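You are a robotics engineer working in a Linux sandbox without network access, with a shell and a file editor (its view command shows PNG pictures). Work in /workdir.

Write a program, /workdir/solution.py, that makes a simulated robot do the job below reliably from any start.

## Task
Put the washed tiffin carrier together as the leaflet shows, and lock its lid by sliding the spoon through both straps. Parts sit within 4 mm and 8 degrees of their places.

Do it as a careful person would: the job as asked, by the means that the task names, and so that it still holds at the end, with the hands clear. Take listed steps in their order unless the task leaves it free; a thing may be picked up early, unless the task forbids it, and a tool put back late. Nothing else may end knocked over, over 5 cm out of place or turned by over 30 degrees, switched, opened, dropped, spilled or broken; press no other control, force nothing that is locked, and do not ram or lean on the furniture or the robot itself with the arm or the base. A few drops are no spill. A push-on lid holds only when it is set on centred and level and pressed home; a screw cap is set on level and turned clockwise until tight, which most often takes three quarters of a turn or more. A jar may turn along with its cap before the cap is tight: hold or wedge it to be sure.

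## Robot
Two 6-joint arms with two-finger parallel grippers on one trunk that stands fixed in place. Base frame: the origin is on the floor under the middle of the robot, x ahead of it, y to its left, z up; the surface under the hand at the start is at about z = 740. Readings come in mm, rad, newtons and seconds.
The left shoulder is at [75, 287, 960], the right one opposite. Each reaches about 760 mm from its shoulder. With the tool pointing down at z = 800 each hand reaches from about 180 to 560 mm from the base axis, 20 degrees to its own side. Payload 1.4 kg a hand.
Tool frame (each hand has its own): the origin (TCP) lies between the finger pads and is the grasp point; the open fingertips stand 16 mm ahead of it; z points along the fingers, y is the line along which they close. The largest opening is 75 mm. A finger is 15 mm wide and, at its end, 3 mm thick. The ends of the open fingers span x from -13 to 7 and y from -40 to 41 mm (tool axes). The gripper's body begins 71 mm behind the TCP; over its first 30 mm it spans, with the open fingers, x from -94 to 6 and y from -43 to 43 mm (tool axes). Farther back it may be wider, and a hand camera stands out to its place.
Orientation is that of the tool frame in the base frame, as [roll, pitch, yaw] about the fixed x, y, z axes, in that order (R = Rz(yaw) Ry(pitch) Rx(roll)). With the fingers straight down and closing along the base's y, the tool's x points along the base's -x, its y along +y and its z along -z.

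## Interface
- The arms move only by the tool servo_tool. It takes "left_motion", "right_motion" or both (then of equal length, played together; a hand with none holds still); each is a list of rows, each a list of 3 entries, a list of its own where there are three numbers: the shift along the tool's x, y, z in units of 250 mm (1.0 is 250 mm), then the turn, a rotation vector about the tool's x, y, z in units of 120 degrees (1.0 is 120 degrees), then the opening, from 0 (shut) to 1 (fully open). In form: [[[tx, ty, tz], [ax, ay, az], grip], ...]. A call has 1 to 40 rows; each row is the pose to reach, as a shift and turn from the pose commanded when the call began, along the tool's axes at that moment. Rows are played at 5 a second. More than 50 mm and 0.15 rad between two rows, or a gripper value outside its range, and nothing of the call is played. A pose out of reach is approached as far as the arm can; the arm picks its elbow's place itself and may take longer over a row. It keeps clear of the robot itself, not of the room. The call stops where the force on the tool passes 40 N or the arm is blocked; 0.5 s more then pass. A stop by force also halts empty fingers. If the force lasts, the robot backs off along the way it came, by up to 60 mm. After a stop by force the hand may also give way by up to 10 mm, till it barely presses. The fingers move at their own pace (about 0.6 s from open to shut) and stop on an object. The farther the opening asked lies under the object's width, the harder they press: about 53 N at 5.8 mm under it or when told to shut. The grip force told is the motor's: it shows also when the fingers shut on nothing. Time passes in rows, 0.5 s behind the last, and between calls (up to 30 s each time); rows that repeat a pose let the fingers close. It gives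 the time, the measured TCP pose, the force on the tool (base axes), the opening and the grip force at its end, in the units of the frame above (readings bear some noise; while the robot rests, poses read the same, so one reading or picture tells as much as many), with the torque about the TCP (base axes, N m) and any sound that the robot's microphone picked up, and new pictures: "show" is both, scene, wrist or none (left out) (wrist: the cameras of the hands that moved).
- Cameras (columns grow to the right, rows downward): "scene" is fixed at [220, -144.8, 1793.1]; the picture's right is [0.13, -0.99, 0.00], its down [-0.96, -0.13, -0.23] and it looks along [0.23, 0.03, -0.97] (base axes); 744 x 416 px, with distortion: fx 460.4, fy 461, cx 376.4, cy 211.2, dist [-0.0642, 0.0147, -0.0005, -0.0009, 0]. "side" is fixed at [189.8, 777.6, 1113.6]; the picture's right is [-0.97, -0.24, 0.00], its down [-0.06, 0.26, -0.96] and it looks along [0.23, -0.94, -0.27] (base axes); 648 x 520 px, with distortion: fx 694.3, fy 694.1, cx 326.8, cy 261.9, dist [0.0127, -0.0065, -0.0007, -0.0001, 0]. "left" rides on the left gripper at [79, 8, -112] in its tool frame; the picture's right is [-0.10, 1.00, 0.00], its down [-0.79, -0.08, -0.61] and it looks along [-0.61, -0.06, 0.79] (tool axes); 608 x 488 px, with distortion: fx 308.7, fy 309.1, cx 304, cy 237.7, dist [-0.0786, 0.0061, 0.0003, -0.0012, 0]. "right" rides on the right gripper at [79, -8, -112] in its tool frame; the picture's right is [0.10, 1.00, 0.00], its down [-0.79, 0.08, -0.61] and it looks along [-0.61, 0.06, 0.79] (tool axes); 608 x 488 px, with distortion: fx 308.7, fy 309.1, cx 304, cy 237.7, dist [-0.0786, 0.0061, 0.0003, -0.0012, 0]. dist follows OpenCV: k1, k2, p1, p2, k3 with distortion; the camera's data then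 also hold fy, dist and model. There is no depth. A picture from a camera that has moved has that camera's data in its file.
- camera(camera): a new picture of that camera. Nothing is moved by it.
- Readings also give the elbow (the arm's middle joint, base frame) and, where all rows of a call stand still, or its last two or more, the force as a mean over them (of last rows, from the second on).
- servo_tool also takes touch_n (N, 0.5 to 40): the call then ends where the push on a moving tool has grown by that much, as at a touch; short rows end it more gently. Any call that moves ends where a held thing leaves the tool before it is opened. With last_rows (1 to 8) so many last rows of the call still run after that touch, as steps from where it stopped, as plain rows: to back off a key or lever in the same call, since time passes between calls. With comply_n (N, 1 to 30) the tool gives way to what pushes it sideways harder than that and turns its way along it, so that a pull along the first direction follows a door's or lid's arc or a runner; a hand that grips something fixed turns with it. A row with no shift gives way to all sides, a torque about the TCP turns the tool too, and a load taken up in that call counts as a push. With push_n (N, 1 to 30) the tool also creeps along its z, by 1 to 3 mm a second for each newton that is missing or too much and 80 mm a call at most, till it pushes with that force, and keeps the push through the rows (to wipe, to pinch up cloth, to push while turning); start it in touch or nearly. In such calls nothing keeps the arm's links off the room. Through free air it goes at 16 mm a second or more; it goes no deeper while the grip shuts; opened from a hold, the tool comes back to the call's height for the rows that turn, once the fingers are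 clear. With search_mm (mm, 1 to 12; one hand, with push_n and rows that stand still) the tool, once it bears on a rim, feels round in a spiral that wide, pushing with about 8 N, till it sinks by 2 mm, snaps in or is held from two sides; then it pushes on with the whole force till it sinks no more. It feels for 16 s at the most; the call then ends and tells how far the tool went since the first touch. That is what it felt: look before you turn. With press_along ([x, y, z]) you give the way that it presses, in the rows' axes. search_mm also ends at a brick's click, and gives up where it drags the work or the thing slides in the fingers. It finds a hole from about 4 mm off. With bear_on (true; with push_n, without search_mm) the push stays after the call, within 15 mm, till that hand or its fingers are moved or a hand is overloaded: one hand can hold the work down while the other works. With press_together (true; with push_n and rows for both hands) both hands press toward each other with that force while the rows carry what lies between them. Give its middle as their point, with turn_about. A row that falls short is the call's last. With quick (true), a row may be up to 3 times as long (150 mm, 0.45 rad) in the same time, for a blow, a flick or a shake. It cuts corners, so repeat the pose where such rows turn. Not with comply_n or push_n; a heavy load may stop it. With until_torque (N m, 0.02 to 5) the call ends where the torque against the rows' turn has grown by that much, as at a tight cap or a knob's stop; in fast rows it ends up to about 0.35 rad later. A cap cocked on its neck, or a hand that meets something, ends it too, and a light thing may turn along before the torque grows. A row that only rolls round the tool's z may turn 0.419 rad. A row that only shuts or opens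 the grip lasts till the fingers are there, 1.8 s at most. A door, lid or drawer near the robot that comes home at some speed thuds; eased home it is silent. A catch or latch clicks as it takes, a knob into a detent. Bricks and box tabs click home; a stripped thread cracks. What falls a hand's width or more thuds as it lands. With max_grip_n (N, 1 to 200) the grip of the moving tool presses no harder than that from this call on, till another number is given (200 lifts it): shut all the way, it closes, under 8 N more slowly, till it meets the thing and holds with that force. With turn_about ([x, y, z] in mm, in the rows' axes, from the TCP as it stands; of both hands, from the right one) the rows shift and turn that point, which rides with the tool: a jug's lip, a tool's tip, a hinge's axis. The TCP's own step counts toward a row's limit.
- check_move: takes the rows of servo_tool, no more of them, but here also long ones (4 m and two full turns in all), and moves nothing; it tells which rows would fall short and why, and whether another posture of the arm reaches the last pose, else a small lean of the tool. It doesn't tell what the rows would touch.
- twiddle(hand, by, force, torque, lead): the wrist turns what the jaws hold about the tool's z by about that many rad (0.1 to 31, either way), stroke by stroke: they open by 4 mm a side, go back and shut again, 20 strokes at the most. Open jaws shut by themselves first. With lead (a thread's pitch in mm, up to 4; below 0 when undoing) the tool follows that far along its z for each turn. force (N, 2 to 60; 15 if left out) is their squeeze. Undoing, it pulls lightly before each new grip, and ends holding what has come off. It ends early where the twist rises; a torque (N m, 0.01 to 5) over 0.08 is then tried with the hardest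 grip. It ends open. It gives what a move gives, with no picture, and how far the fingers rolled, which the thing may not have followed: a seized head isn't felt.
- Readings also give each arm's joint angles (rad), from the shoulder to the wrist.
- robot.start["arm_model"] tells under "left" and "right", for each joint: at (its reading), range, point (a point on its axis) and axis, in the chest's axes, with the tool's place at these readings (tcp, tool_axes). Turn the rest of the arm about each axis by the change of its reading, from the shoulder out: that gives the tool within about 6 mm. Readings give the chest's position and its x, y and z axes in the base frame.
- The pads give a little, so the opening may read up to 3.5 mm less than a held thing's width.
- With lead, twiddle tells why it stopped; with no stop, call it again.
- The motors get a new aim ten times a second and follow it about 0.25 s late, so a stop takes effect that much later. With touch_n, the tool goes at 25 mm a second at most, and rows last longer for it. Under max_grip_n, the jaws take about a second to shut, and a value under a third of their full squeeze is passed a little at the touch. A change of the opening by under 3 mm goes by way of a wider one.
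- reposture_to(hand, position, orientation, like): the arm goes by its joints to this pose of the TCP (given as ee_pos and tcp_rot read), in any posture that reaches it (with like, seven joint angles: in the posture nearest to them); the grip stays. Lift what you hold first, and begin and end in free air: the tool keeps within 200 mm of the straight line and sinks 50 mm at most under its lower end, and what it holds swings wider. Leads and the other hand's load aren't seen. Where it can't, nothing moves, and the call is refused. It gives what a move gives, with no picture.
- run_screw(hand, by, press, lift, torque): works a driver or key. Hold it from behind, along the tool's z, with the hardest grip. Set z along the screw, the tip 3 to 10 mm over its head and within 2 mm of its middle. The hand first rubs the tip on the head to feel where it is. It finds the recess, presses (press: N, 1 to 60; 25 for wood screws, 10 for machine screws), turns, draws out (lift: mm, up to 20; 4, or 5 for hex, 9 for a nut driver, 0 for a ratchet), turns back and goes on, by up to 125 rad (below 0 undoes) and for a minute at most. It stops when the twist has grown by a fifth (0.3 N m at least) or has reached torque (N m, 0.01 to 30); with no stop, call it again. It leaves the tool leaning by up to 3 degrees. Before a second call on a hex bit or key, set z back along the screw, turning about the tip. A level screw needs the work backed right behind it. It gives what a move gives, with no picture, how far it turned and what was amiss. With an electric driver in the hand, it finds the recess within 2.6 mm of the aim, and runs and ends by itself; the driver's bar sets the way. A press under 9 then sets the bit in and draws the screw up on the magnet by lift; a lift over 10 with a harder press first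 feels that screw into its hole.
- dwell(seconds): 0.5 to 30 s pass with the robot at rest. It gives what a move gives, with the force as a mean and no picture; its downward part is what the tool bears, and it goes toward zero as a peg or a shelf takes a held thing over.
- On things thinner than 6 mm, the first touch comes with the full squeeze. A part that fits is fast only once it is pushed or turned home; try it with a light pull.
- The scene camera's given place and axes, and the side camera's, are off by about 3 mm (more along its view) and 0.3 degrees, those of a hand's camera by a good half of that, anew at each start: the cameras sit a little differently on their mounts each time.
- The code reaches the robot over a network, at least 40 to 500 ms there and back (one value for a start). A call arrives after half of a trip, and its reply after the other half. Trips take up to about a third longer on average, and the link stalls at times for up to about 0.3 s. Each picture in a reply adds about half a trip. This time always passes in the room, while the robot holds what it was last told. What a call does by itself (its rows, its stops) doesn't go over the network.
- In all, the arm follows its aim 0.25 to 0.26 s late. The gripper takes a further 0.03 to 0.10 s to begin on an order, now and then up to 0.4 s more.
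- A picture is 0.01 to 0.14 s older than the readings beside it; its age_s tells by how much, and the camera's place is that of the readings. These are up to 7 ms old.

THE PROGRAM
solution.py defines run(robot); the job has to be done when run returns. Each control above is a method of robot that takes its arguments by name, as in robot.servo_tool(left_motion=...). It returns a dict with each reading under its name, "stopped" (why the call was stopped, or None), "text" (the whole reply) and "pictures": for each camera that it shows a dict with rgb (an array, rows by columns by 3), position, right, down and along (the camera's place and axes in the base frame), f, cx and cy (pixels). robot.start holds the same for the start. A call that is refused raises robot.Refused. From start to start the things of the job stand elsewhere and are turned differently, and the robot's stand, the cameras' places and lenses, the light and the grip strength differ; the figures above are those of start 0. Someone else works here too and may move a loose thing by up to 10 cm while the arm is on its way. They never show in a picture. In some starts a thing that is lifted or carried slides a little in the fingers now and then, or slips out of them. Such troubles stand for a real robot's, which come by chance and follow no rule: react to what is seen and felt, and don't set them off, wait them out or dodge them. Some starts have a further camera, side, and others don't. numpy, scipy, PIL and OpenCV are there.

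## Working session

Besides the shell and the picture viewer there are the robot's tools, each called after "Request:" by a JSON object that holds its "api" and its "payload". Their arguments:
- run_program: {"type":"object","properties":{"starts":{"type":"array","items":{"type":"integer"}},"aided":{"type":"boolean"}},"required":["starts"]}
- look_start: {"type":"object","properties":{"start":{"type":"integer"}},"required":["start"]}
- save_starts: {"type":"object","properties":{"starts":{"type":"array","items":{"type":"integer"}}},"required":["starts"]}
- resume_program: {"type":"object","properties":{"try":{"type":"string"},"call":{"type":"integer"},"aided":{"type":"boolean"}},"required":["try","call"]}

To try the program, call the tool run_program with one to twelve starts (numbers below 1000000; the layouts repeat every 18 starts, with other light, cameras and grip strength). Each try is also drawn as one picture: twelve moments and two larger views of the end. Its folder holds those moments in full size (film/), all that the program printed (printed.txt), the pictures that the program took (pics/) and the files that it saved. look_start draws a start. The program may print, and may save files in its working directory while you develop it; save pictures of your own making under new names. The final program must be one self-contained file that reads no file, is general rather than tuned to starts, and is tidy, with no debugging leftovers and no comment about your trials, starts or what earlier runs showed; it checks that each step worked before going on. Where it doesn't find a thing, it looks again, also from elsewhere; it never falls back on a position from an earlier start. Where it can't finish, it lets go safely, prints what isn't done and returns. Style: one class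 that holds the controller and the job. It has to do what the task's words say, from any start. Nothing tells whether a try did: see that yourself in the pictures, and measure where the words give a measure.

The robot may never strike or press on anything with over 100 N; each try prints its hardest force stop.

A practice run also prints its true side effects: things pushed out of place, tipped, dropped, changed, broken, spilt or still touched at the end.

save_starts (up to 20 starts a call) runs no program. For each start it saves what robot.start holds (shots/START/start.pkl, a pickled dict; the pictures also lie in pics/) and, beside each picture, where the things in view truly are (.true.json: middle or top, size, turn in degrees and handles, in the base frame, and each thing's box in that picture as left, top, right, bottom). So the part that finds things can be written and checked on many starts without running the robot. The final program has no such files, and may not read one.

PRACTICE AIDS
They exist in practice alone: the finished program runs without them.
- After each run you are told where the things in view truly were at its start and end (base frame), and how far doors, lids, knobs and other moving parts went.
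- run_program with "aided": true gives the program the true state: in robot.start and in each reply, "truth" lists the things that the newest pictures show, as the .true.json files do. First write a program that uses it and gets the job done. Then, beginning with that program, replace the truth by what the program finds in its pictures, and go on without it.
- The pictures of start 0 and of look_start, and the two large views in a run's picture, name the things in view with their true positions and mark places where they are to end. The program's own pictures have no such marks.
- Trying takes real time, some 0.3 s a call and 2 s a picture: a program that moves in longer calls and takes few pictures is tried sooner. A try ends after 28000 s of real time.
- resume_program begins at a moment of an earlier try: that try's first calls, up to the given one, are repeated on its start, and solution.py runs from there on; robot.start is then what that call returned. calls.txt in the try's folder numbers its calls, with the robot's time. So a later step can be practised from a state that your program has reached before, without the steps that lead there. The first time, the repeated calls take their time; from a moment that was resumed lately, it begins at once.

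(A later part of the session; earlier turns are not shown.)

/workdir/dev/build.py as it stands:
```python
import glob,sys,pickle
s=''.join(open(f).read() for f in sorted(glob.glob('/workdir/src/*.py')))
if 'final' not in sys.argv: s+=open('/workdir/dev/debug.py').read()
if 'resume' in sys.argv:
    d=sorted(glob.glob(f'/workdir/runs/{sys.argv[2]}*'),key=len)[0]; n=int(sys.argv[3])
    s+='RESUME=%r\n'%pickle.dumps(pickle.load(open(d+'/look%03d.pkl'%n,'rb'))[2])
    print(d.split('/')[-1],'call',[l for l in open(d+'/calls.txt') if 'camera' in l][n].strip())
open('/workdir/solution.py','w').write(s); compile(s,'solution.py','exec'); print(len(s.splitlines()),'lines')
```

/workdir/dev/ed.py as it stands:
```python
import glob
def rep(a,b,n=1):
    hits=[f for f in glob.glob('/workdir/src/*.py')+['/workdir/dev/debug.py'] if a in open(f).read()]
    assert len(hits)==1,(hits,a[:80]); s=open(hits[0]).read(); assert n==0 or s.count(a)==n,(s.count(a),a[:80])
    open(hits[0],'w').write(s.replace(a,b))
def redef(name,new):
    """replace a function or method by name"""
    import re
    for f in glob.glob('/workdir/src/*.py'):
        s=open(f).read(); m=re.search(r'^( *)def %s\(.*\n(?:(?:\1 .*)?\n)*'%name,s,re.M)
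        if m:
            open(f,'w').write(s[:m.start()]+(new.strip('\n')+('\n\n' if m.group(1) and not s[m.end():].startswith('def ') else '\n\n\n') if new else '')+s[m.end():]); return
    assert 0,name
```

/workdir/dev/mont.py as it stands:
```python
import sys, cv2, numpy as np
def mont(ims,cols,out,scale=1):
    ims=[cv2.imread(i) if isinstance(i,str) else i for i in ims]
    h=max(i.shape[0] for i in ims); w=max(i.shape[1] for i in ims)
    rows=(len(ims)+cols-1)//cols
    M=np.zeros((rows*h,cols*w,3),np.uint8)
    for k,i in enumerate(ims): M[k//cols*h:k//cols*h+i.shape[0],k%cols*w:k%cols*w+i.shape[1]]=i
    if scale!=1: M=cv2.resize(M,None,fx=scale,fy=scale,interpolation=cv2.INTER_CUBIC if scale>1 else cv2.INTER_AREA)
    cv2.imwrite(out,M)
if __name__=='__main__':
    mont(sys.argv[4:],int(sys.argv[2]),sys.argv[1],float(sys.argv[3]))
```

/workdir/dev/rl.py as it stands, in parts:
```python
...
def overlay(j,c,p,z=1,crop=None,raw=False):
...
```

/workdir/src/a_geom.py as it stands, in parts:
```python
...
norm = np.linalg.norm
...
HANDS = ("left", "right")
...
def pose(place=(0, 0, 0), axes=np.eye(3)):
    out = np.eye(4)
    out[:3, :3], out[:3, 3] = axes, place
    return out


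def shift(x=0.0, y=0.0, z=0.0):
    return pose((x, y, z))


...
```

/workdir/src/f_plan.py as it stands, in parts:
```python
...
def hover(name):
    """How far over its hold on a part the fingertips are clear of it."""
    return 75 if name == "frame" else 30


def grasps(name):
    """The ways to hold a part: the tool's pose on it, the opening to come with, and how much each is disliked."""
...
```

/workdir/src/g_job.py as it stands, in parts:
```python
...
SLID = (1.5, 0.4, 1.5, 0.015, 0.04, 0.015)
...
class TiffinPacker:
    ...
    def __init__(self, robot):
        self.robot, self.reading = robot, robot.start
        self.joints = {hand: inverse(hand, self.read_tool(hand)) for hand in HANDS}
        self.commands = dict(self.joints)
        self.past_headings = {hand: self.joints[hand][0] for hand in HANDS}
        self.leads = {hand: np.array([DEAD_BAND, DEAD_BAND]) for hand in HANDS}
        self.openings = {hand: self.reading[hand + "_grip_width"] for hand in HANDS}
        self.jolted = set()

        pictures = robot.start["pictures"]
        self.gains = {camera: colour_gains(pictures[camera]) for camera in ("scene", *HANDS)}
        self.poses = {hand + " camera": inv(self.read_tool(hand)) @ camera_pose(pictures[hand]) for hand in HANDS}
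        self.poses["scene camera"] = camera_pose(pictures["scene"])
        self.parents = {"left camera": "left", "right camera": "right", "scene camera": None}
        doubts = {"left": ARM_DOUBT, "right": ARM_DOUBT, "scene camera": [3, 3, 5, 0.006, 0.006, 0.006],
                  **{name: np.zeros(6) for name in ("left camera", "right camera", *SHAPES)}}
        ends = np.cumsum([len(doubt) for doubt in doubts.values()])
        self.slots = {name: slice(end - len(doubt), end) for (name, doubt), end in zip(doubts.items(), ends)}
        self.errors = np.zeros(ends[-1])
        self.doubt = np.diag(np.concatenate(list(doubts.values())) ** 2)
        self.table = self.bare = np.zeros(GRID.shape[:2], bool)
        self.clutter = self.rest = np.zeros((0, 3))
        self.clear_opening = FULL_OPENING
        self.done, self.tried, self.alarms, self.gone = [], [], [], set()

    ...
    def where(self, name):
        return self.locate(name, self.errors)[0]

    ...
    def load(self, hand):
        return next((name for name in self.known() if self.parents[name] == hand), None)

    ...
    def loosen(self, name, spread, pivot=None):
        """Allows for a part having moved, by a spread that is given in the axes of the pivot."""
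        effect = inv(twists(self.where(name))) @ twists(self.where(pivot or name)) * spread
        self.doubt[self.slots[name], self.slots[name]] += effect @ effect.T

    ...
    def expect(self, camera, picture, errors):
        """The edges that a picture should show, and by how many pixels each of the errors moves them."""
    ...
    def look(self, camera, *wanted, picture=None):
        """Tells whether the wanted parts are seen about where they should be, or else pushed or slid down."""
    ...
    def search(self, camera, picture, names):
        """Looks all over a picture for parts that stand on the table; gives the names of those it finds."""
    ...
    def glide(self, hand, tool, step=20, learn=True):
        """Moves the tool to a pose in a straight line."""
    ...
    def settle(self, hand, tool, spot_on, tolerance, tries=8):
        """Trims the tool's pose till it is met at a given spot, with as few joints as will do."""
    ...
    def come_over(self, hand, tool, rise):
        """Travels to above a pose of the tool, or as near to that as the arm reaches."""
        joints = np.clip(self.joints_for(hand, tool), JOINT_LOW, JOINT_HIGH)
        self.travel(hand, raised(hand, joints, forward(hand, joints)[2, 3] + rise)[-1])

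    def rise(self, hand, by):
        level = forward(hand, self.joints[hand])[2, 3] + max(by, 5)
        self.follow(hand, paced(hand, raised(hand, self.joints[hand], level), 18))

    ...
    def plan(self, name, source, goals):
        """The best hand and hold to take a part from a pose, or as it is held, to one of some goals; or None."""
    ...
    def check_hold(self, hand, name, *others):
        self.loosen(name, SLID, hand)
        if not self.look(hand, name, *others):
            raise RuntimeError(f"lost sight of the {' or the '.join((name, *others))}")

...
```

```bash
cd /workdir && awk '/> install spoon/{s=1} s' runs/043_start95/log.txt | head -70 | cut -c1-170; sed -n '/def pick/,/def lower/p' src/g_job.py
```

```text
> install spoon c304 t764
 > pick spoon  c304 t764
  plan spoon 5.7 right [107 -0 7] tilt 22 [445 9 880] 0.2s
  fit#73 right OK spo:59/84/85
  fit#74 scene FAIL 
  fit#75 right OK spo:57/82/80
  settle [3.5 1.5 1.8][-0.4 0.5 0.2]
  settle [3.1 1.4 2.3][-0.4 0.5 0.4] x2 [0.2 -0.5 -0.2][0.3 0.1 0.0]
  grip right 0 -> 6.5 50.3
  fit#76 right FAIL 
  fit#76 right FAIL 
  fit#76 right FAIL 
  fit#76 right FAIL spo?15/24/24
  fit#76 right FAIL spo?17/29/29
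  fit#76 right FAIL spo?17/31/31
  fit#76 right FAIL spo?15/29/29
  !! lost sight of the spoon
> recover c319 t795
 grip right 0 -> 6.5 50.0
 fit#77 right FAIL 
 fit#77 right FAIL 
 fit#77 right FAIL 
 fit#77 right FAIL spo?17/22/22
 fit#77 right FAIL spo?17/28/28
 fit#77 right FAIL spo?17/29/29
 fit#77 right FAIL spo?16/31/31
 fit#78 scene FAIL 
 > find frame c326 t811
  > search scene  frame c329 t816
   fit#79 scene FAIL 
   fit#79 scene FAIL 
   fit#79 scene FAIL fra?203/41/32
   fit#79 scene FAIL 
   fit#79 scene FAIL fra?222/42/39
   fit#79 scene FAIL fra?208/34/35
   fit#79 scene FAIL 
   fit#79 scene FAIL 
   fit#79 scene FAIL 
   fit#79 scene FAIL 
   fit#79 scene FAIL 
   fit#79 scene FAIL 
   fit#79 scene FAIL fra?207/34/38
   fit#79 scene FAIL 
   fit#79 scene FAIL fra?197/43/40
   fit#79 scene FAIL fra?190/35/34
   fit#79 scene FAIL 
   fit#79 scene FAIL fra?203/41/32
   fit#79 scene FAIL 
   fit#79 scene FAIL fra?222/42/39
   fit#79 scene FAIL fra?208/34/35
   fit#79 scene FAIL 
   fit#79 scene FAIL 
   fit#79 scene FAIL 
   fit#79 scene FAIL 
   fit#79 scene FAIL 
   fit#79 scene FAIL 
   fit#79 scene FAIL fra?207/34/38
   fit#79 scene FAIL 
   fit#79 scene FAIL fra?197/43/40
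   fit#79 scene FAIL fra?190/35/34
  fit#80 left OK fra:183/77/76
  > search left  frame c333 t833
   fit#80 left OK fra:183/77/76
   fit#80 left FAIL fra?211/31/26
   fit#80 left OK fra:184/78/77
> install spoon c334 t842
 plan spoon 0.1 right [107 0 7] tilt 22 [444 9 880] 0.0s
 > slide right spoon c334 t842
  fit#81 right FAIL 
  fit#81 right FAIL 
    def pick(self, name, goals):
        """Takes a part up with a hold that suits one of the goals."""
        for _ in range(5):
            plan, source = self.route(name, goals), self.where(name)
            hand, hold, self.clear_opening = plan.hand, plan.hold, plan.opening
            self.openings[hand] = max(plan.opening, 50)
            self.tried.append(source @ hold)
            self.come_over(hand, source @ hold, max(70, hover(name) + 20))
            if self.sight(hand, name) and norm((self.where(name) @ hold - source @ hold)[:3, 3] * (1, 1, 3)) < 12:
                break
        else:
            raise RuntimeError(f"the {name} does not stay where it is seen")
        self.check_table()
        self.openings[hand], above = plan.opening, shift(z=hover(name))
        self.glide(hand, above @ self.where(name) @ hold)
        self.loosen(name, (1, 1, 0, 0, 0, 0.01))
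        if not self.look(hand, name):
            raise RuntimeError(f"the {name} has gone")
        tool = self.where(name) @ hold
        self.settle(hand, above @ tool, above @ tool, FOR_FINGERS * (3, 2, 4, 3, 3, 3), 2)
        self.glide(hand, tool, 12)
        self.settle(hand, tool, tool, FOR_FINGERS, 4)
        if norm((self.where(hand) - tool)[:3, 3]) > 6:
            raise RuntimeError(f"the fingers do not get round the {name}")
        self.grip(hand, 0)
        if self.is_empty(hand):
            raise RuntimeError(f"the fingers have missed the {name}")
        lift = STRAP_TOP + 12 - self.in_frame(name)[2, 3] if self.parents[name] == "frame" else 35
        self.attach(name, hand)
        self.loosen(name, GRASPED, hand)
        if not self.locks(name):
            self.rise(hand, lift)
        self.check_hold(hand, name)

    def is_empty(self, hand):
        return self.reading[hand + "_grip_width"] < 1

    def check_hold(self, hand, name, *others):
        self.loosen(name, SLID, hand)
        if not self.look(hand, name, *others):
            raise RuntimeError(f"lost sight of the {' or the '.join((name, *others))}")

    def put(self, hand, name, goal, tolerance=None, spot_on=np.eye(4), step=14):
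        """Moves a held part to a pose in a straight line, and trims it there if a tolerance is given."""
        tool = goal @ inv(self.poses[name])
        self.glide(hand, tool, step, learn=tolerance is not None)
        if tolerance is not None:
            self.settle(hand, tool, goal @ spot_on, tolerance)

    def set_down(self, name, plan):
        """Stands a held part on the table."""
        hand = plan.hand
        goal = shift(z=max(0, TABLE + 2 - carry(plan.goal @ plan.hold, FINGERTIPS)[:, 2].min())) @ plan.goal
        self.come_over(hand, goal @ plan.hold, 60)
        self.check_hold(hand, name)
        self.check_table()
        self.put(hand, name, shift(z=5) @ goal, 2 * FOR_PART)
        self.put(hand, name, shift(z=-2) @ goal)
        self.grip(hand, self.clear_opening)
        where = self.where(name)
        self.assume(name, on_table(name, *where[:2, 3], yaw_of(where)), FOUND)
        self.rise(hand, 70)
        self.sight(hand, name)

    def middles(self, name):
        """What a part has to be centred on: the frame, and the tin too if it lies loose in one."""
        others = ["frame", self.top()] if name in INSERTS else ["frame"]
        return np.array([self.in_frame(other)[:2, 3] for other in others])

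    def seat(self, name, x=0.0, y=0.0, z=0.0):
        return self.where("frame") @ shift(*self.middles(name).mean(0) + (x, y), SEATS[name] + z)

    def height(self, name):
        return self.in_frame(name)[2, 3] - SEATS[name]

    def thread(self, hand, name):
        """Brings both ears of a held tin or lid down over the straps."""
        ears, touch = shift(z=EAR_UNDERSIDE[name]), STRAP_TOP - EAR_UNDERSIDE[name] - SEATS[name]
        for aside in (0, 0, 1.2, -1.2):
            self.put(hand, name, self.seat(name, z=touch + 6), 2 * FOR_EARS, ears)
            self.check_hold(hand, name, "frame")
            self.put(hand, name, self.seat(name, aside, z=touch + 3), FOR_EARS, ears)
            self.put(hand, name, self.seat(name, aside, z=touch - 7))
            self.jostle()
            self.check_hold(hand, name, "frame")
            if self.height(name) + STRAP_OUTSIDE * abs(self.in_frame(name)[2, 0]) < touch - 2:
                return
        raise RuntimeError(f"the ears of the {name} do not go over the straps")

    def centre(self, hand, name, height, tolerance):
        """Brings a held part to some height over its seat, after a look from just above that."""
        self.put(hand, name, self.seat(name, z=height + 4), 1.5 * tolerance)
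        self.jostle()
        self.loosen(name, SLID, hand)
        self.fit(hand, self.picture(hand))
        self.put(hand, name, self.seat(name, z=height), tolerance)

    def lower(self, hand, name):
```

```bash
cd /workdir && cat > /tmp/t1.py <<'E'
exec(open('/workdir/dev/rl.py').read().split("if __name__")[0])
ims=[]
for n in (76,81):
    j,c,p,tr=load('043_start95',n); print(len(j.expect(c,p,j.errors)[1]))
    ims.append(overlay(j,c,p,1.3,None,False))
mont(ims,2,'/workdir/v/a.png')
E
python3 /tmp/t1.py; sed -n '/def lower/,/def install/p' src/g_job.py; sed -n '/^def holds/,/^def /p' src/f_plan.py;  grep -h "plan spoon" runs/03[4-9]*/log.txt runs/04*/log.txt | awk '{print $5,$9}' | sort | uniq -c
```

```text
47
24
    def lower(self, hand, name):
        """Lowers a held part between the straps; one without ears is not pressed down, which would make it skid."""
        self.come_over(hand, self.seat(name) @ inv(self.poses[name]), STRAP_TOP + 20 - SEATS[name])
        self.check_hold(hand, name, "frame")
        self.put(hand, name, self.seat(name, z=STRAP_TOP + 8 - SEATS[name]), 3 * FOR_PART)
        if name in EAR_UNDERSIDE:
            self.thread(hand, name)
        if self.height(name) > 55:
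            self.centre(hand, name, 45, FOR_PART)
        if name in INSERTS:
            self.centre(hand, name, 1.3, FOR_LANDING)
            return
        if self.height(name) > 18:
            self.centre(hand, name, 8, FOR_PART)
        for x, y in ((0, 0), (0, 2.5), (0, -2.5), (2, 0), (-2, 0)):
            self.put(hand, name, self.seat(name, x, y, -3))
            if self.height(name) < 1.8:
                break

    def stand_by(self, helper, hand):
        """Brings the free hand's camera to where it sees both slots from the side."""
        slots = self.seat("spoon", 25)
        tools, costs = [], []
        views = itertools.product(range(-150, 151, 15), (15, 22, 30), (230, 255, 280), (30, 40, 50, 60))
        for bearing, rise, distance, tilt in views:
            eye = rings([distance * np.cos(rise * DEG)], distance * np.sin(rise * DEG), [bearing])[0]
            tools.append(slots @ pose(eye) @ pointing((bearing + 180) * DEG, tilt * DEG) @ shift(-79, 0, 112))
            costs.append(((abs(bearing) - 95) / 25) ** 2 + rise / 15 + distance / 60 + max(66 - rise - tilt, 0))
        postures = self.joints_for(helper, np.array(tools))
        others = [carry(self.seat("spoon", x) @ inv(self.poses["spoon"]), HAND_BULK) for x in (0, 80, SPOON_START)]
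        obstacles = np.concatenate([self.obstacles(), *others])
        for k in np.argsort(costs + strain(postures)):
            if (leeway(postures[k]) > 0 and room(tools[k], postures[k, 5], FULL_OPENING, obstacles) > 18
                    and trunk_slack(helper, postures[k], FULL_OPENING) > 14):
                self.openings[helper] = FULL_OPENING
                self.doubt[self.slots[helper], self.slots[helper]] += np.diag(0.4 * ARM_DOUBT) ** 2
                return self.travel(helper, postures[k], alone=False)
        raise RuntimeError("no place to watch the spoon from")

    def check_spoon(self, hand, helper):
        """Places the spoon by both cameras: its own hand's sees best across, the helper's in height and length."""
        self.jostle()
        self.check_hold(hand, "spoon")
        self.loosen("spoon", (1, 0, 1, 0, 0.02, 0))
        if not self.look(helper, "spoon", "frame"):
            raise RuntimeError("lost sight of the spoon or the frame")

    def locks(self, name):
        """Whether a part is the spoon, and so near a slot that it may only be moved along itself."""
        x, y, _ = self.in_frame(name)[:3, 3]
        return name == "spoon" and abs(x) < SPOON_START - 10 and abs(y) < 25 and abs(self.height(name)) < 15

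    def through(self, strap_face):
        """Whether the spoon's tip has passed a strap, and that by its slot."""
        x, y, z = carry(inv(self.in_frame("spoon")), (strap_face, 0, SEATS["spoon"] + SLOT_PLAY))
        return x > 4 - SPOON_TIP and abs(y) < 6 and abs(z) < 6

    def slide(self, hand, name):
        """Slides the held spoon through the near strap, under the handle and through the far strap."""
        tip, helper = shift(-SPOON_TIP), HANDS[hand == "left"]
        if not self.locks(name):
            self.come_over(hand, self.seat(name, SPOON_START) @ inv(self.poses[name]), 20)
        self.stand_by(helper, hand)
        self.check_spoon(hand, helper)
        for strap_face in (STRAP_OUTSIDE, -STRAP_INSIDE):
            touch, lifts = strap_face + SPOON_TIP, [0, 0, 1.2, -1.2]
            while not self.through(strap_face):
                if not lifts:
                    raise RuntimeError("the spoon does not go into the slot")
                lift = SLOT_PLAY + lifts.pop(0)
                if self.in_frame(name)[0, 3] < touch + 3:
                    self.put(hand, name, self.where(name) @ shift(touch + 12 - self.in_frame(name)[0, 3]))
                self.put(hand, name, self.seat(name, touch + 12, z=lift), 2 * FOR_TIP, tip, 8)
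                self.check_spoon(hand, helper)
                self.put(hand, name, self.seat(name, touch + 5, z=lift), FOR_TIP, tip)
                inside = self.seat(name, touch - 8, z=lift)
                self.settle(hand, inside @ inv(self.poses[name]), inside @ tip, FOR_THRUST, 1)
                self.check_spoon(hand, helper)
        for _ in range(3):
            if abs(self.in_frame(name)[0, 3]) > 1.3:
                self.put(hand, name, self.seat(name, z=1), FOR_SHAFT)
                self.check_spoon(hand, helper)

    def sits(self, name):
        where = self.in_frame(name)
        rise, lean = (3.5, 6 * DEG) if name == "spoon" else (2.4, 2.5 * DEG)
        return (norm(where[:2, 3] - self.middles(name), axis=1).max() < (2.5 if name == "cup" else 3.2)
                and abs(self.height(name)) < rise and lean_of(where) < lean
                and abs(wrap(yaw_of(where), 2 * np.pi / FOLDS[name])) < 6 * DEG)

    def install(self, name):
     33  
      1 [-59 32
      1 [-60 30
      1 [102 45
      2 [104 36
      4 [105 30
      6 [105 36
      1 [105 37
      1 [106 29
     55 [106 30
      1 [106 36
      2 [107 21
     14 [107 22
      1 [107 29
     11 [107 30
      1 [107 31
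      1 [107 32
      2 [108 21
      2 [108 31
      1 [108 32
      1 [109 21
     11 [110 12
      1 [110 21
      1 [21 19
      2 [21 20
```

View /workdir/v/a.png

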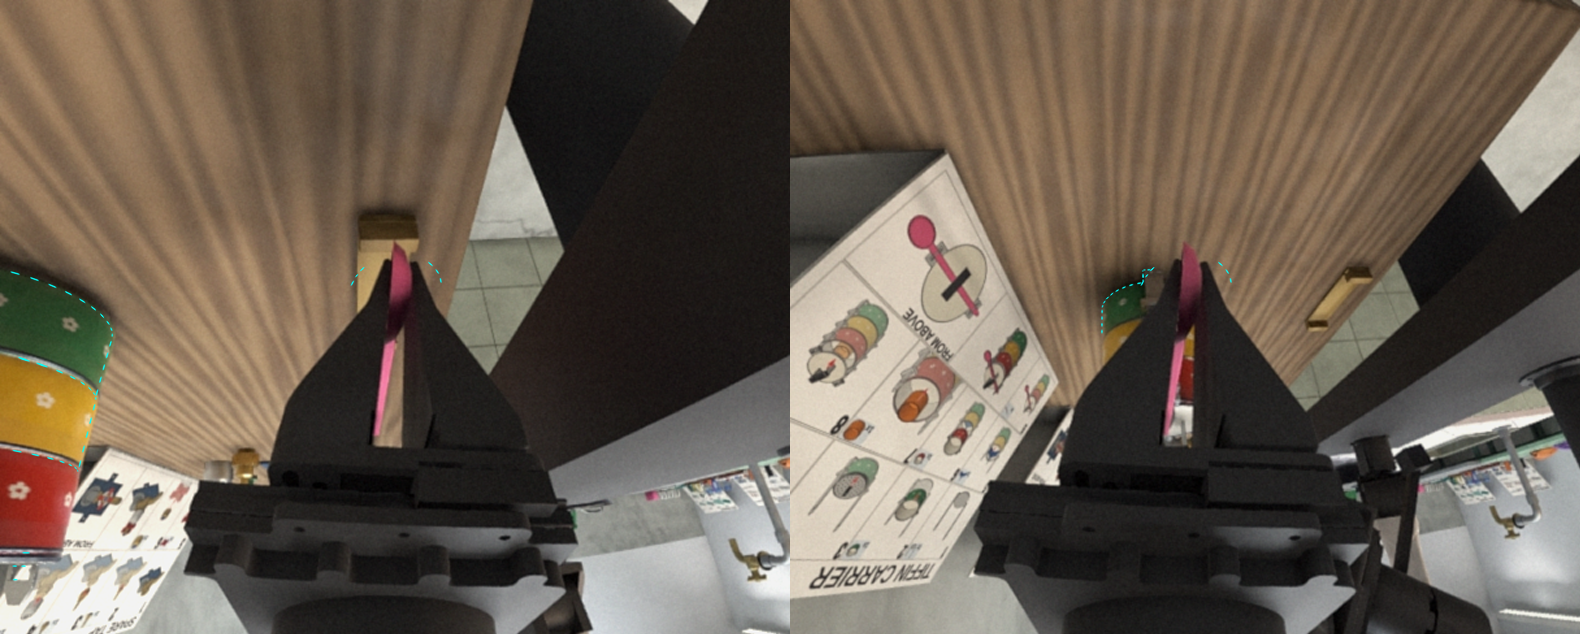

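```bash
cd /workdir && for f in runs/03[4-9]*/log.txt runs/04*/log.txt; do awk -v r=$(dirname $f | cut -c6-) '/plan spoon/{p=$5" "$9} /> pick/{s=($3=="spoon")} s&&/grip .* 0 ->/{w=$5; g=1} g&&/spoon hold/{print r,p,w,$3,$4,$5,$7; g=0; s=0}' $f; done | sed 's/_start/:/; s/[][]//g' | sort -k4 -n | awk '{printf "%s | ", $0} NR%3==0{print ""}'; grep -n -i "spoon" src/c1_shapes.py src/f_plan.py; sed -n '/^def grasps/,/^def /p' src/f_plan.py
```

```text
037:74 21 20 7.6 21.1 0.6 17.3 2.0 | 038:73 -60 30 7.7 -59.0 2.1 18.6 0.6 | 037:72 106 30 30.6 105.6 1.9 6.2 0.8 | 
036:64 106 30 30.7 107.7 -1.6 7.0 2.2 | 036:70 106 30 30.7 107.0 -0.2 5.9 0.8 | 037:75 106 30 30.7 106.0 0.2 6.7 3.3 | 
037:75 107 21 30.7 108.3 -0.1 6.7 5.6 | 034:39 106 30 30.8 107.1 -0.3 7.9 1.6 | 034:40 106 30 30.8 106.4 1.1 6.6 1.2 | 
034:42 106 30 30.8 105.5 0.7 7.2 0.6 | 036:60 106 30 30.8 106.5 2.2 6.8 0.8 | 036:65 106 30 30.8 106.6 0.0 6.5 1.0 | 
036:69 106 30 30.8 106.5 -0.4 7.7 0.6 | 037:77 107 22 30.8 107.8 1.3 7.6 1.3 | 039:85 106 30 30.8 107.1 -2.1 6.4 0.7 | 
039:90 106 30 30.8 105.8 0.9 5.6 1.0 | 043:83 106 30 30.8 106.2 -1.3 6.9 0.9 | 036:104 106 30 30.9 107.3 1.1 7.8 0.7 | 
036:67 106 30 30.9 107.0 -0.4 5.9 1.0 | 037:72 106 30 30.9 108.9 -1.1 1.8 16.5 | 037:76 106 30 30.9 106.1 -3.8 7.6 1.0 | 
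039:82 106 30 30.9 105.5 1.2 6.6 1.1 | 039:86 106 30 30.9 106.2 1.2 8.7 2.9 | 039:92 105 36 30.9 105.9 -0.4 8.3 2.4 | 
034:23 107 22 31.0 107.0 -1.6 7.7 0.7 | 036:63 106 30 31.0 105.4 0.5 6.4 2.0 | 037:73 106 30 31.0 105.6 1.0 6.9 2.1 | 
039:84 106 30 31.0 107.5 -0.8 6.4 4.5 | 039:91 105 36 31.0 104.8 -0.1 7.6 0.8 | 043:59 107 22 31.0 106.7 -0.9 8.8 0.8 | 
043:97 106 30 31.0 106.4 -0.5 7.0 0.6 | 036:61 106 30 31.1 106.0 -2.9 7.9 0.3 | 037:74 105 36 31.1 104.4 -1.4 7.3 0.5 | 
037:79 105 36 31.1 104.7 0.2 6.7 0.2 | 037:80 106 30 31.1 105.3 0.9 8.3 1.9 | 038:73 109 21 31.1 110.1 0.8 15.5 0.8 | 
034:37 105 36 31.2 103.9 0.3 7.1 1.1 | 034:55 106 30 31.2 106.8 1.4 7.3 1.4 | 037:71 106 30 31.2 106.1 1.4 6.4 0.2 | 
039:81 106 30 31.2 105.4 1.7 6.9 2.1 | 039:88 106 30 31.2 106.7 -1.9 7.0 0.9 | 043:98 106 30 31.2 106.7 0.2 7.5 1.1 | 
036:66 106 30 31.3 106.9 0.6 7.7 0.8 | 036:68 106 30 31.3 106.1 -1.6 7.6 0.4 | 037:79 106 30 31.3 106.6 0.3 7.8 0.3 | 
039:87 106 30 31.3 107.4 -1.3 6.6 0.6 | 039:89 106 30 31.3 107.6 -0.1 9.4 1.0 | 034:43 106 30 31.4 106.8 -1.3 7.4 0.6 | 
036:62 106 30 31.4 106.3 1.7 6.9 0.4 | 037:78 106 30 31.4 106.1 0.0 7.3 0.8 | src/c1_shapes.py:20:def spoon():
src/c1_shapes.py:39:    "spoon": spoon(),
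src/c1_shapes.py:42:FOLDS = {"frame": 2, "green": 2, "rack": 72, "yellow": 2, "divider": 3, "red": 2, "cup": 72, "lid": 2, "spoon": 1}
src/f_plan.py:4:ORDER = ("green", "rack", "yellow", "divider", "red", "cup", "lid", "spoon")
src/f_plan.py:8:SPOON_TIP, SLOT_PLAY, REST_HEIGHT = 81.5, 1.9, 16.0
src/f_plan.py:9:SPOON_START = SPOON_TIP + STRAP_OUTSIDE + 22
src/f_plan.py:22:SPOON_REST = outline(mesh([box(-42, 79, -14, 14, -16, 3, WOOD)]))
src/f_plan.py:32:    return shift(x, y, TABLE) @ turn(z=yaw) @ (shift(z=1.4) @ turn(y=-0.016) if name == "spoon" else np.eye(4))
def grasps(name):
    """The ways to hold a part: the tool's pose on it, the opening to come with, and how much each is disliked."""
    found = []

    def add(place, headings, opening, cost=0.0, tilts=(*range(0, 49, 8), 52, 56, 60), best=24, leans=(0,)):
        for heading, tilt, lean in itertools.product(headings, tilts, leans):
            fingers = shift(0.15 * tilt - 9) @ pointing(0, tilt * DEG)
            hold = pose(place) @ turn(z=heading * DEG) @ turn(x=lean * DEG) @ fingers
            found.append((hold, opening, cost + ((tilt - best) / 20) ** 2 + (lean / 5) ** 2))

    if name in TINS:
        for side, off in itertools.product((90, 270), range(-60, 61, 10)):
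            add(rings([53.8], 41, [side + off])[0], (side + off - 90, side + off + 90), 24, (off / 30) ** 2)
    elif name == "frame":
        for side in (0, 180):
            strap = rings([63.5], 107, [side])[0]
            add(strap, (-90, 90), 36)
            add(strap, (side + 180,), 44, 1.5, range(8, 40, 8), 16)
            add(strap, (side,), 44, 1.5, (8, 16), 16)
    elif name == "rack":
        add((0, 0, 28), range(0, 360, 15), 34)
    elif name == "divider":
        for arm in (0, 120, 240):
            add(rings([27], 26, [arm])[0], (arm,), 20, best=16)
            add(rings([33], 26, [arm])[0], (arm + 180,), 20, 2, best=16)
    elif name == "cup":
        add((0, 0, 26), range(0, 360, 15), 63, best=18)
        for side in range(0, 360, 20):
            add(rings([24], 25, [side])[0], (side - 90, side + 90), 20, 3)
    elif name == "lid":
        add((0, 0, 39), (-90, 90), 40)
        add((0, 0, 39), (0, 180), 68, 0.7)
    else:
        for opening, cost in ((52, 0), (46, 0.7), (41, 2)):
            add((101, 0, 7), (180,), opening, cost, (12, 21, 30, 36), 30, range(-12, 13, 4))
        add((103, 0, 15), (0, 180), 48, 5, (12, 21, 30), 30)
        for x in (-55, -20, 15, 55):
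            add((x, 0, 15), (0, 180), 24, 6 + abs(x - 35) / 30, (0, 10, 20, 30), 10, (-8, 0, 8))
    return SimpleNamespace(**dict(zip(("holds", "openings", "costs"), map(np.array, zip(*found)))))


def beyond(values, low, high):
```

```bash
cd /workdir && python3 dev/rl.py 043_start95 75 "(130,20,480,400)" 2; grep -n "camera" runs/043_start95/calls.txt | sed -n '76,77p'; awk 'NR>=385 && NR<=398' runs/043_start95/calls.txt | cut -c1-200
```

```text
312:312 779.5 s camera
319:319 795.3 s camera
385 998.1 s camera
386 1001.2 s servo_tool
387 1002.6 s dwell
388 1003.0 s camera
389 1014.9 s servo_tool
390 1020.9 s servo_tool
391 1022.4 s dwell
392 1022.8 s camera
393 1030.9 s servo_tool
394 1035.7 s servo_tool
395 1037.2 s dwell
396 1037.6 s camera
397 1040.7 s servo_tool
398 1042.1 s dwell
```

View /workdir/v/a.png

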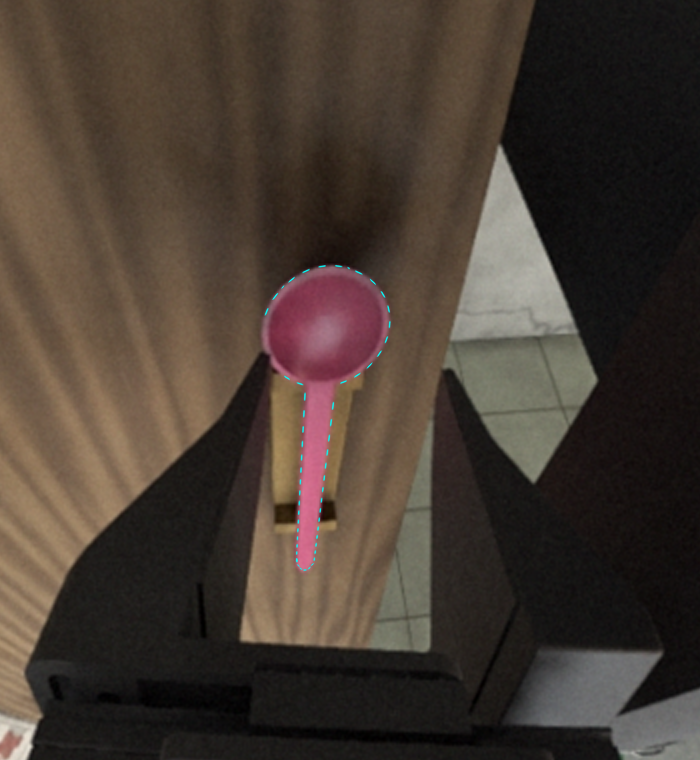

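```bash
cd /workdir && grep -n "grasps(" src/*.py; grep -n "def hover" -A4 src/*.py; cat > /tmp/t1.py <<'E'
exec(open('/workdir/dev/rl.py').read().split("if __name__")[0])
import re
for run in ['043_start95','043_start59','043_start83','043_start97','037_start76','036_start61','036_start60','039_start85','039_start88','039_start81']:
    L=open(f'/workdir/runs/{run}/log.txt').read().split('\n'); out={'left':[],'right':[]}
    for i,l in enumerate(L):
        m=re.search(r'grip (\w+) 0 ->',l); f=m and re.search(r'fit#(\d+)',L[i+1])
        if f:
            j,c,p,tr=load(run,int(f.group(1))); h=m.group(1); n=j.load(h)
            if not n or c!=h: continue
            H=grasps(n).holds; D=j.poses[n]@H; H=H[np.argmin(norm(D[:,:3,3],axis=1)+30*norm(D[:,:3,:3]-np.eye(3),axis=(1,2)))]
            if j.look(h,n,picture=p): out[h].append('%s%+.1f'%(n[:2],(j.poses[n]@H@shift(z=8))[1,3]))
    print(run,' L:',*out['left'],'  R:',*out['right'])
E
python3 /tmp/t1.py
```

```text
src/f_plan.py:40:def grasps(name):
src/g_job.py:518:        options = grasps(name)
src/f_plan.py:35:def hover(name):
src/f_plan.py-36-    """How far over its hold on a part the fingertips are clear of it."""
src/f_plan.py-37-    return 75 if name == "frame" else 30
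src/f_plan.py-38-
src/f_plan.py-39-
043_start95  L: cu-0.0 ra-0.1 ye-0.7 re-0.5 cu+0.1   R: gr+2.2 di+2.1 li+1.7
043_start59  L: cu-2.1 ra-2.0 ye-2.6 re-2.4 cu-2.1   R: gr-0.8 di-0.8 li-1.2 sp-0.9
043_start83  L: ye-0.2   R: ra-1.5 fr-1.5 gr-1.4 ra-1.5 di-0.9 re-1.4 cu-1.4 li-1.5 sp-1.2
043_start97  L: ye-0.7 re-0.6   R: fr-0.9 gr-0.4 ra-1.0 di-1.0 cu-1.0 li-0.9 sp-0.4
037_start76  L: ra-0.7 ye-1.2   R: fr-3.8 gr-3.3 gr-3.1 di-3.5 di-3.5 re-3.1 cu-3.8 li-3.8 li-3.8 sp-3.6
036_start61  L: ye+2.7 re+2.8   R: fr-3.0 gr-3.3 ra-3.0 di-3.1 di-2.9 cu-2.9 li-2.9 sp-2.7
036_start60  L: ra-1.8 ra-1.8 ye-2.3 re-2.2   R: fr+1.7 gr+1.1 di+1.7 cu+1.7 li+1.7 sp+2.3
039_start85  L: di-0.8 cu-0.9 fr-0.9 ye-1.5 re-1.3   R: gr-2.0 ra-2.1 di-2.0 cu-2.3 li-2.1 sp-2.0
039_start88  L: ra-0.0 fr+0.0 ra+0.0 ye-0.4 re-0.3   R: gr-1.0 di-1.3 cu-1.4 li-1.5 sp-1.7
039_start81  L: ye+0.5 di+0.5 re+0.6   R: ra+1.5 fr+1.5 fr+1.5 gr+2.2 ra+1.5 cu+1.4 li+1.6 sp+1.4
```

```bash
cd /workdir && cat > /tmp/e1.py <<'E'
exec(open('/workdir/dev/ed.py').read())
rep('''        self.openings[hand], above = plan.opening, shift(z=hover(name))
        self.glide(hand, above @ self.where(name) @ hold)
''','''        aim, closing = hold @ shift(y=-np.median(self.off_centres[hand] or 0)), (source @ hold)[:3, 1]
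        self.openings[hand], above = plan.opening, pose(hover(name) * ((0, 0, 1) - closing[2] * closing))
        self.glide(hand, above @ self.where(name) @ aim)
''')
rep('''        tool = self.where(name) @ hold
        self.settle(hand, above''','''        tool = self.where(name) @ aim
        self.settle(hand, above''')
rep('''            raise RuntimeError(f"the fingers have missed the {name}")
''','''            raise RuntimeError(f"the fingers have missed the {name}")
        if name == "spoon" and self.reading[hand + "_grip_width"] < plan.opening - 30:
            raise RuntimeError("the spoon has turned on its edge between the fingers")
''')
rep('''            self.rise(hand, lift)
        self.check_hold(hand, name)
''','''            self.rise(hand, lift)
        self.check_hold(hand, name)
        self.off_centres[hand].append(np.clip((self.poses[name] @ hold @ shift(z=8))[1, 3], -4.5, 4.5))
''')
rep('''        self.jolted = set()
''','''        self.off_centres = {hand: [] for hand in HANDS}  # how far aside each camera has seen its fingers meet
        self.jolted = set()
''')
rep('''        self.come_over(hand, goal @ plan.hold, 60)
        self.check_hold(hand, name)
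''','''        self.come_over(hand, goal @ plan.hold, 60)
        self.loosen(name, SLID, hand)
        self.look(hand, name)
''')
E
python3 /tmp/e1.py; grep -n "^def pose" -A6 src/a_geom.py; sed -n '/    def plan(/,/def effort/p' src/g_job.py; python3 dev/build.py
```

```text
34:def pose(place=(0, 0, 0), axes=np.eye(3)):
35-    out = np.eye(4)
36-    out[:3, :3], out[:3, 3] = axes, place
37-    return out
38-
39-
40-def shift(x=0.0, y=0.0, z=0.0):
    def plan(self, name, source, goals):
        """The best hand and hold to take a part from a pose, or as it is held, to one of some goals; or None."""
        holder = self.parents[name] if self.parents[name] in HANDS and source is None else None
        options = grasps(name)
        if holder:
            options = SimpleNamespace(holds=inv(self.poses[name])[None], openings=[self.clear_opening], costs=[0])
        ends, entries, costs = map(np.array, zip(*goals))
        obstacles, ranked = self.obstacles(name), []
        for hand in [holder] if holder else HANDS:
            total = costs[:, None] + options.costs + np.maximum(*(
                strain(self.joints_for(hand, poses[:, None] @ options.holds)) for poses in (ends, entries)))
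            if not holder:
                total += np.maximum(*(strain(self.joints_for(hand, shift(z=z) @ source @ options.holds))
                                      for z in (0, hover(name) + 5)))
            ranked += [(total[g, k], hand, g, k) for g, k in np.argwhere(np.isfinite(total))]

        def squeeze(hand, k, start, end):
            tools = np.linspace(start, end, int(norm(end - start) / 25) + 2) @ options.holds[k]
            postures, opening = self.joints_for(hand, tools), options.openings[k]
            gap = min(room(tool, joints[5], opening, obstacles) for tool, joints in zip(tools, postures))
            slack = min(trunk_slack(hand, joints, opening) for joints in postures)
            return (max(14 - gap, 0) / 6) ** 2 + (max(15 - slack, 0) / 3) ** 2 if min(gap, slack) > 1.5 else np.inf

        @functools.cache
        def at_source(hand, k):
            tool = source @ options.holds[k]
            if carry(tool, FINGERTIPS)[:, 2].min() < TABLE - 4:
                return np.inf
            again = sum(np.exp(-norm((earlier - tool) * (50, 50, 50, 1)) / 25) for earlier in self.tried)
            return squeeze(hand, k, source, shift(z=35) @ source) + 2 * again

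        best, least = None, 45
        for cost, hand, g, k in sorted(ranked)[:3000]:
            if not holder and cost < least:
                cost += at_source(hand, k)
            if cost < least:
                cost += squeeze(hand, k, ends[g], entries[g])
            if cost < least:
                best = SimpleNamespace(cost=cost, hand=hand, hold=options.holds[k], opening=options.openings[k],
                                       goal=ends[g], index=g)
                least = cost - 0.2
        return best

    def route(self, name, goals):
        """A plan to one of the goals or, if that is much easier, to a place where the part can be taken anew."""
        source = None if self.parents[name] in HANDS else self.where(name)
        plan = self.plan(name, source, goals)
        if not plan or (plan.cost > 7 and not self.locks(name)):
            onward = [(place, self.plan(name, place[0], goals)) for place in self.spare_places(name)[:36]]
            stopovers = [(goal, entry, cost + plan.cost + 5) for (goal, entry, cost), plan in onward if plan]
            plan = self.plan(name, source, goals + stopovers)
        if not plan:
            raise RuntimeError(f"no way to bring the {name} to its place")
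        plan.direct = plan.index < len(goals)
        return plan

    def effort(self, name):
1841 lines
```

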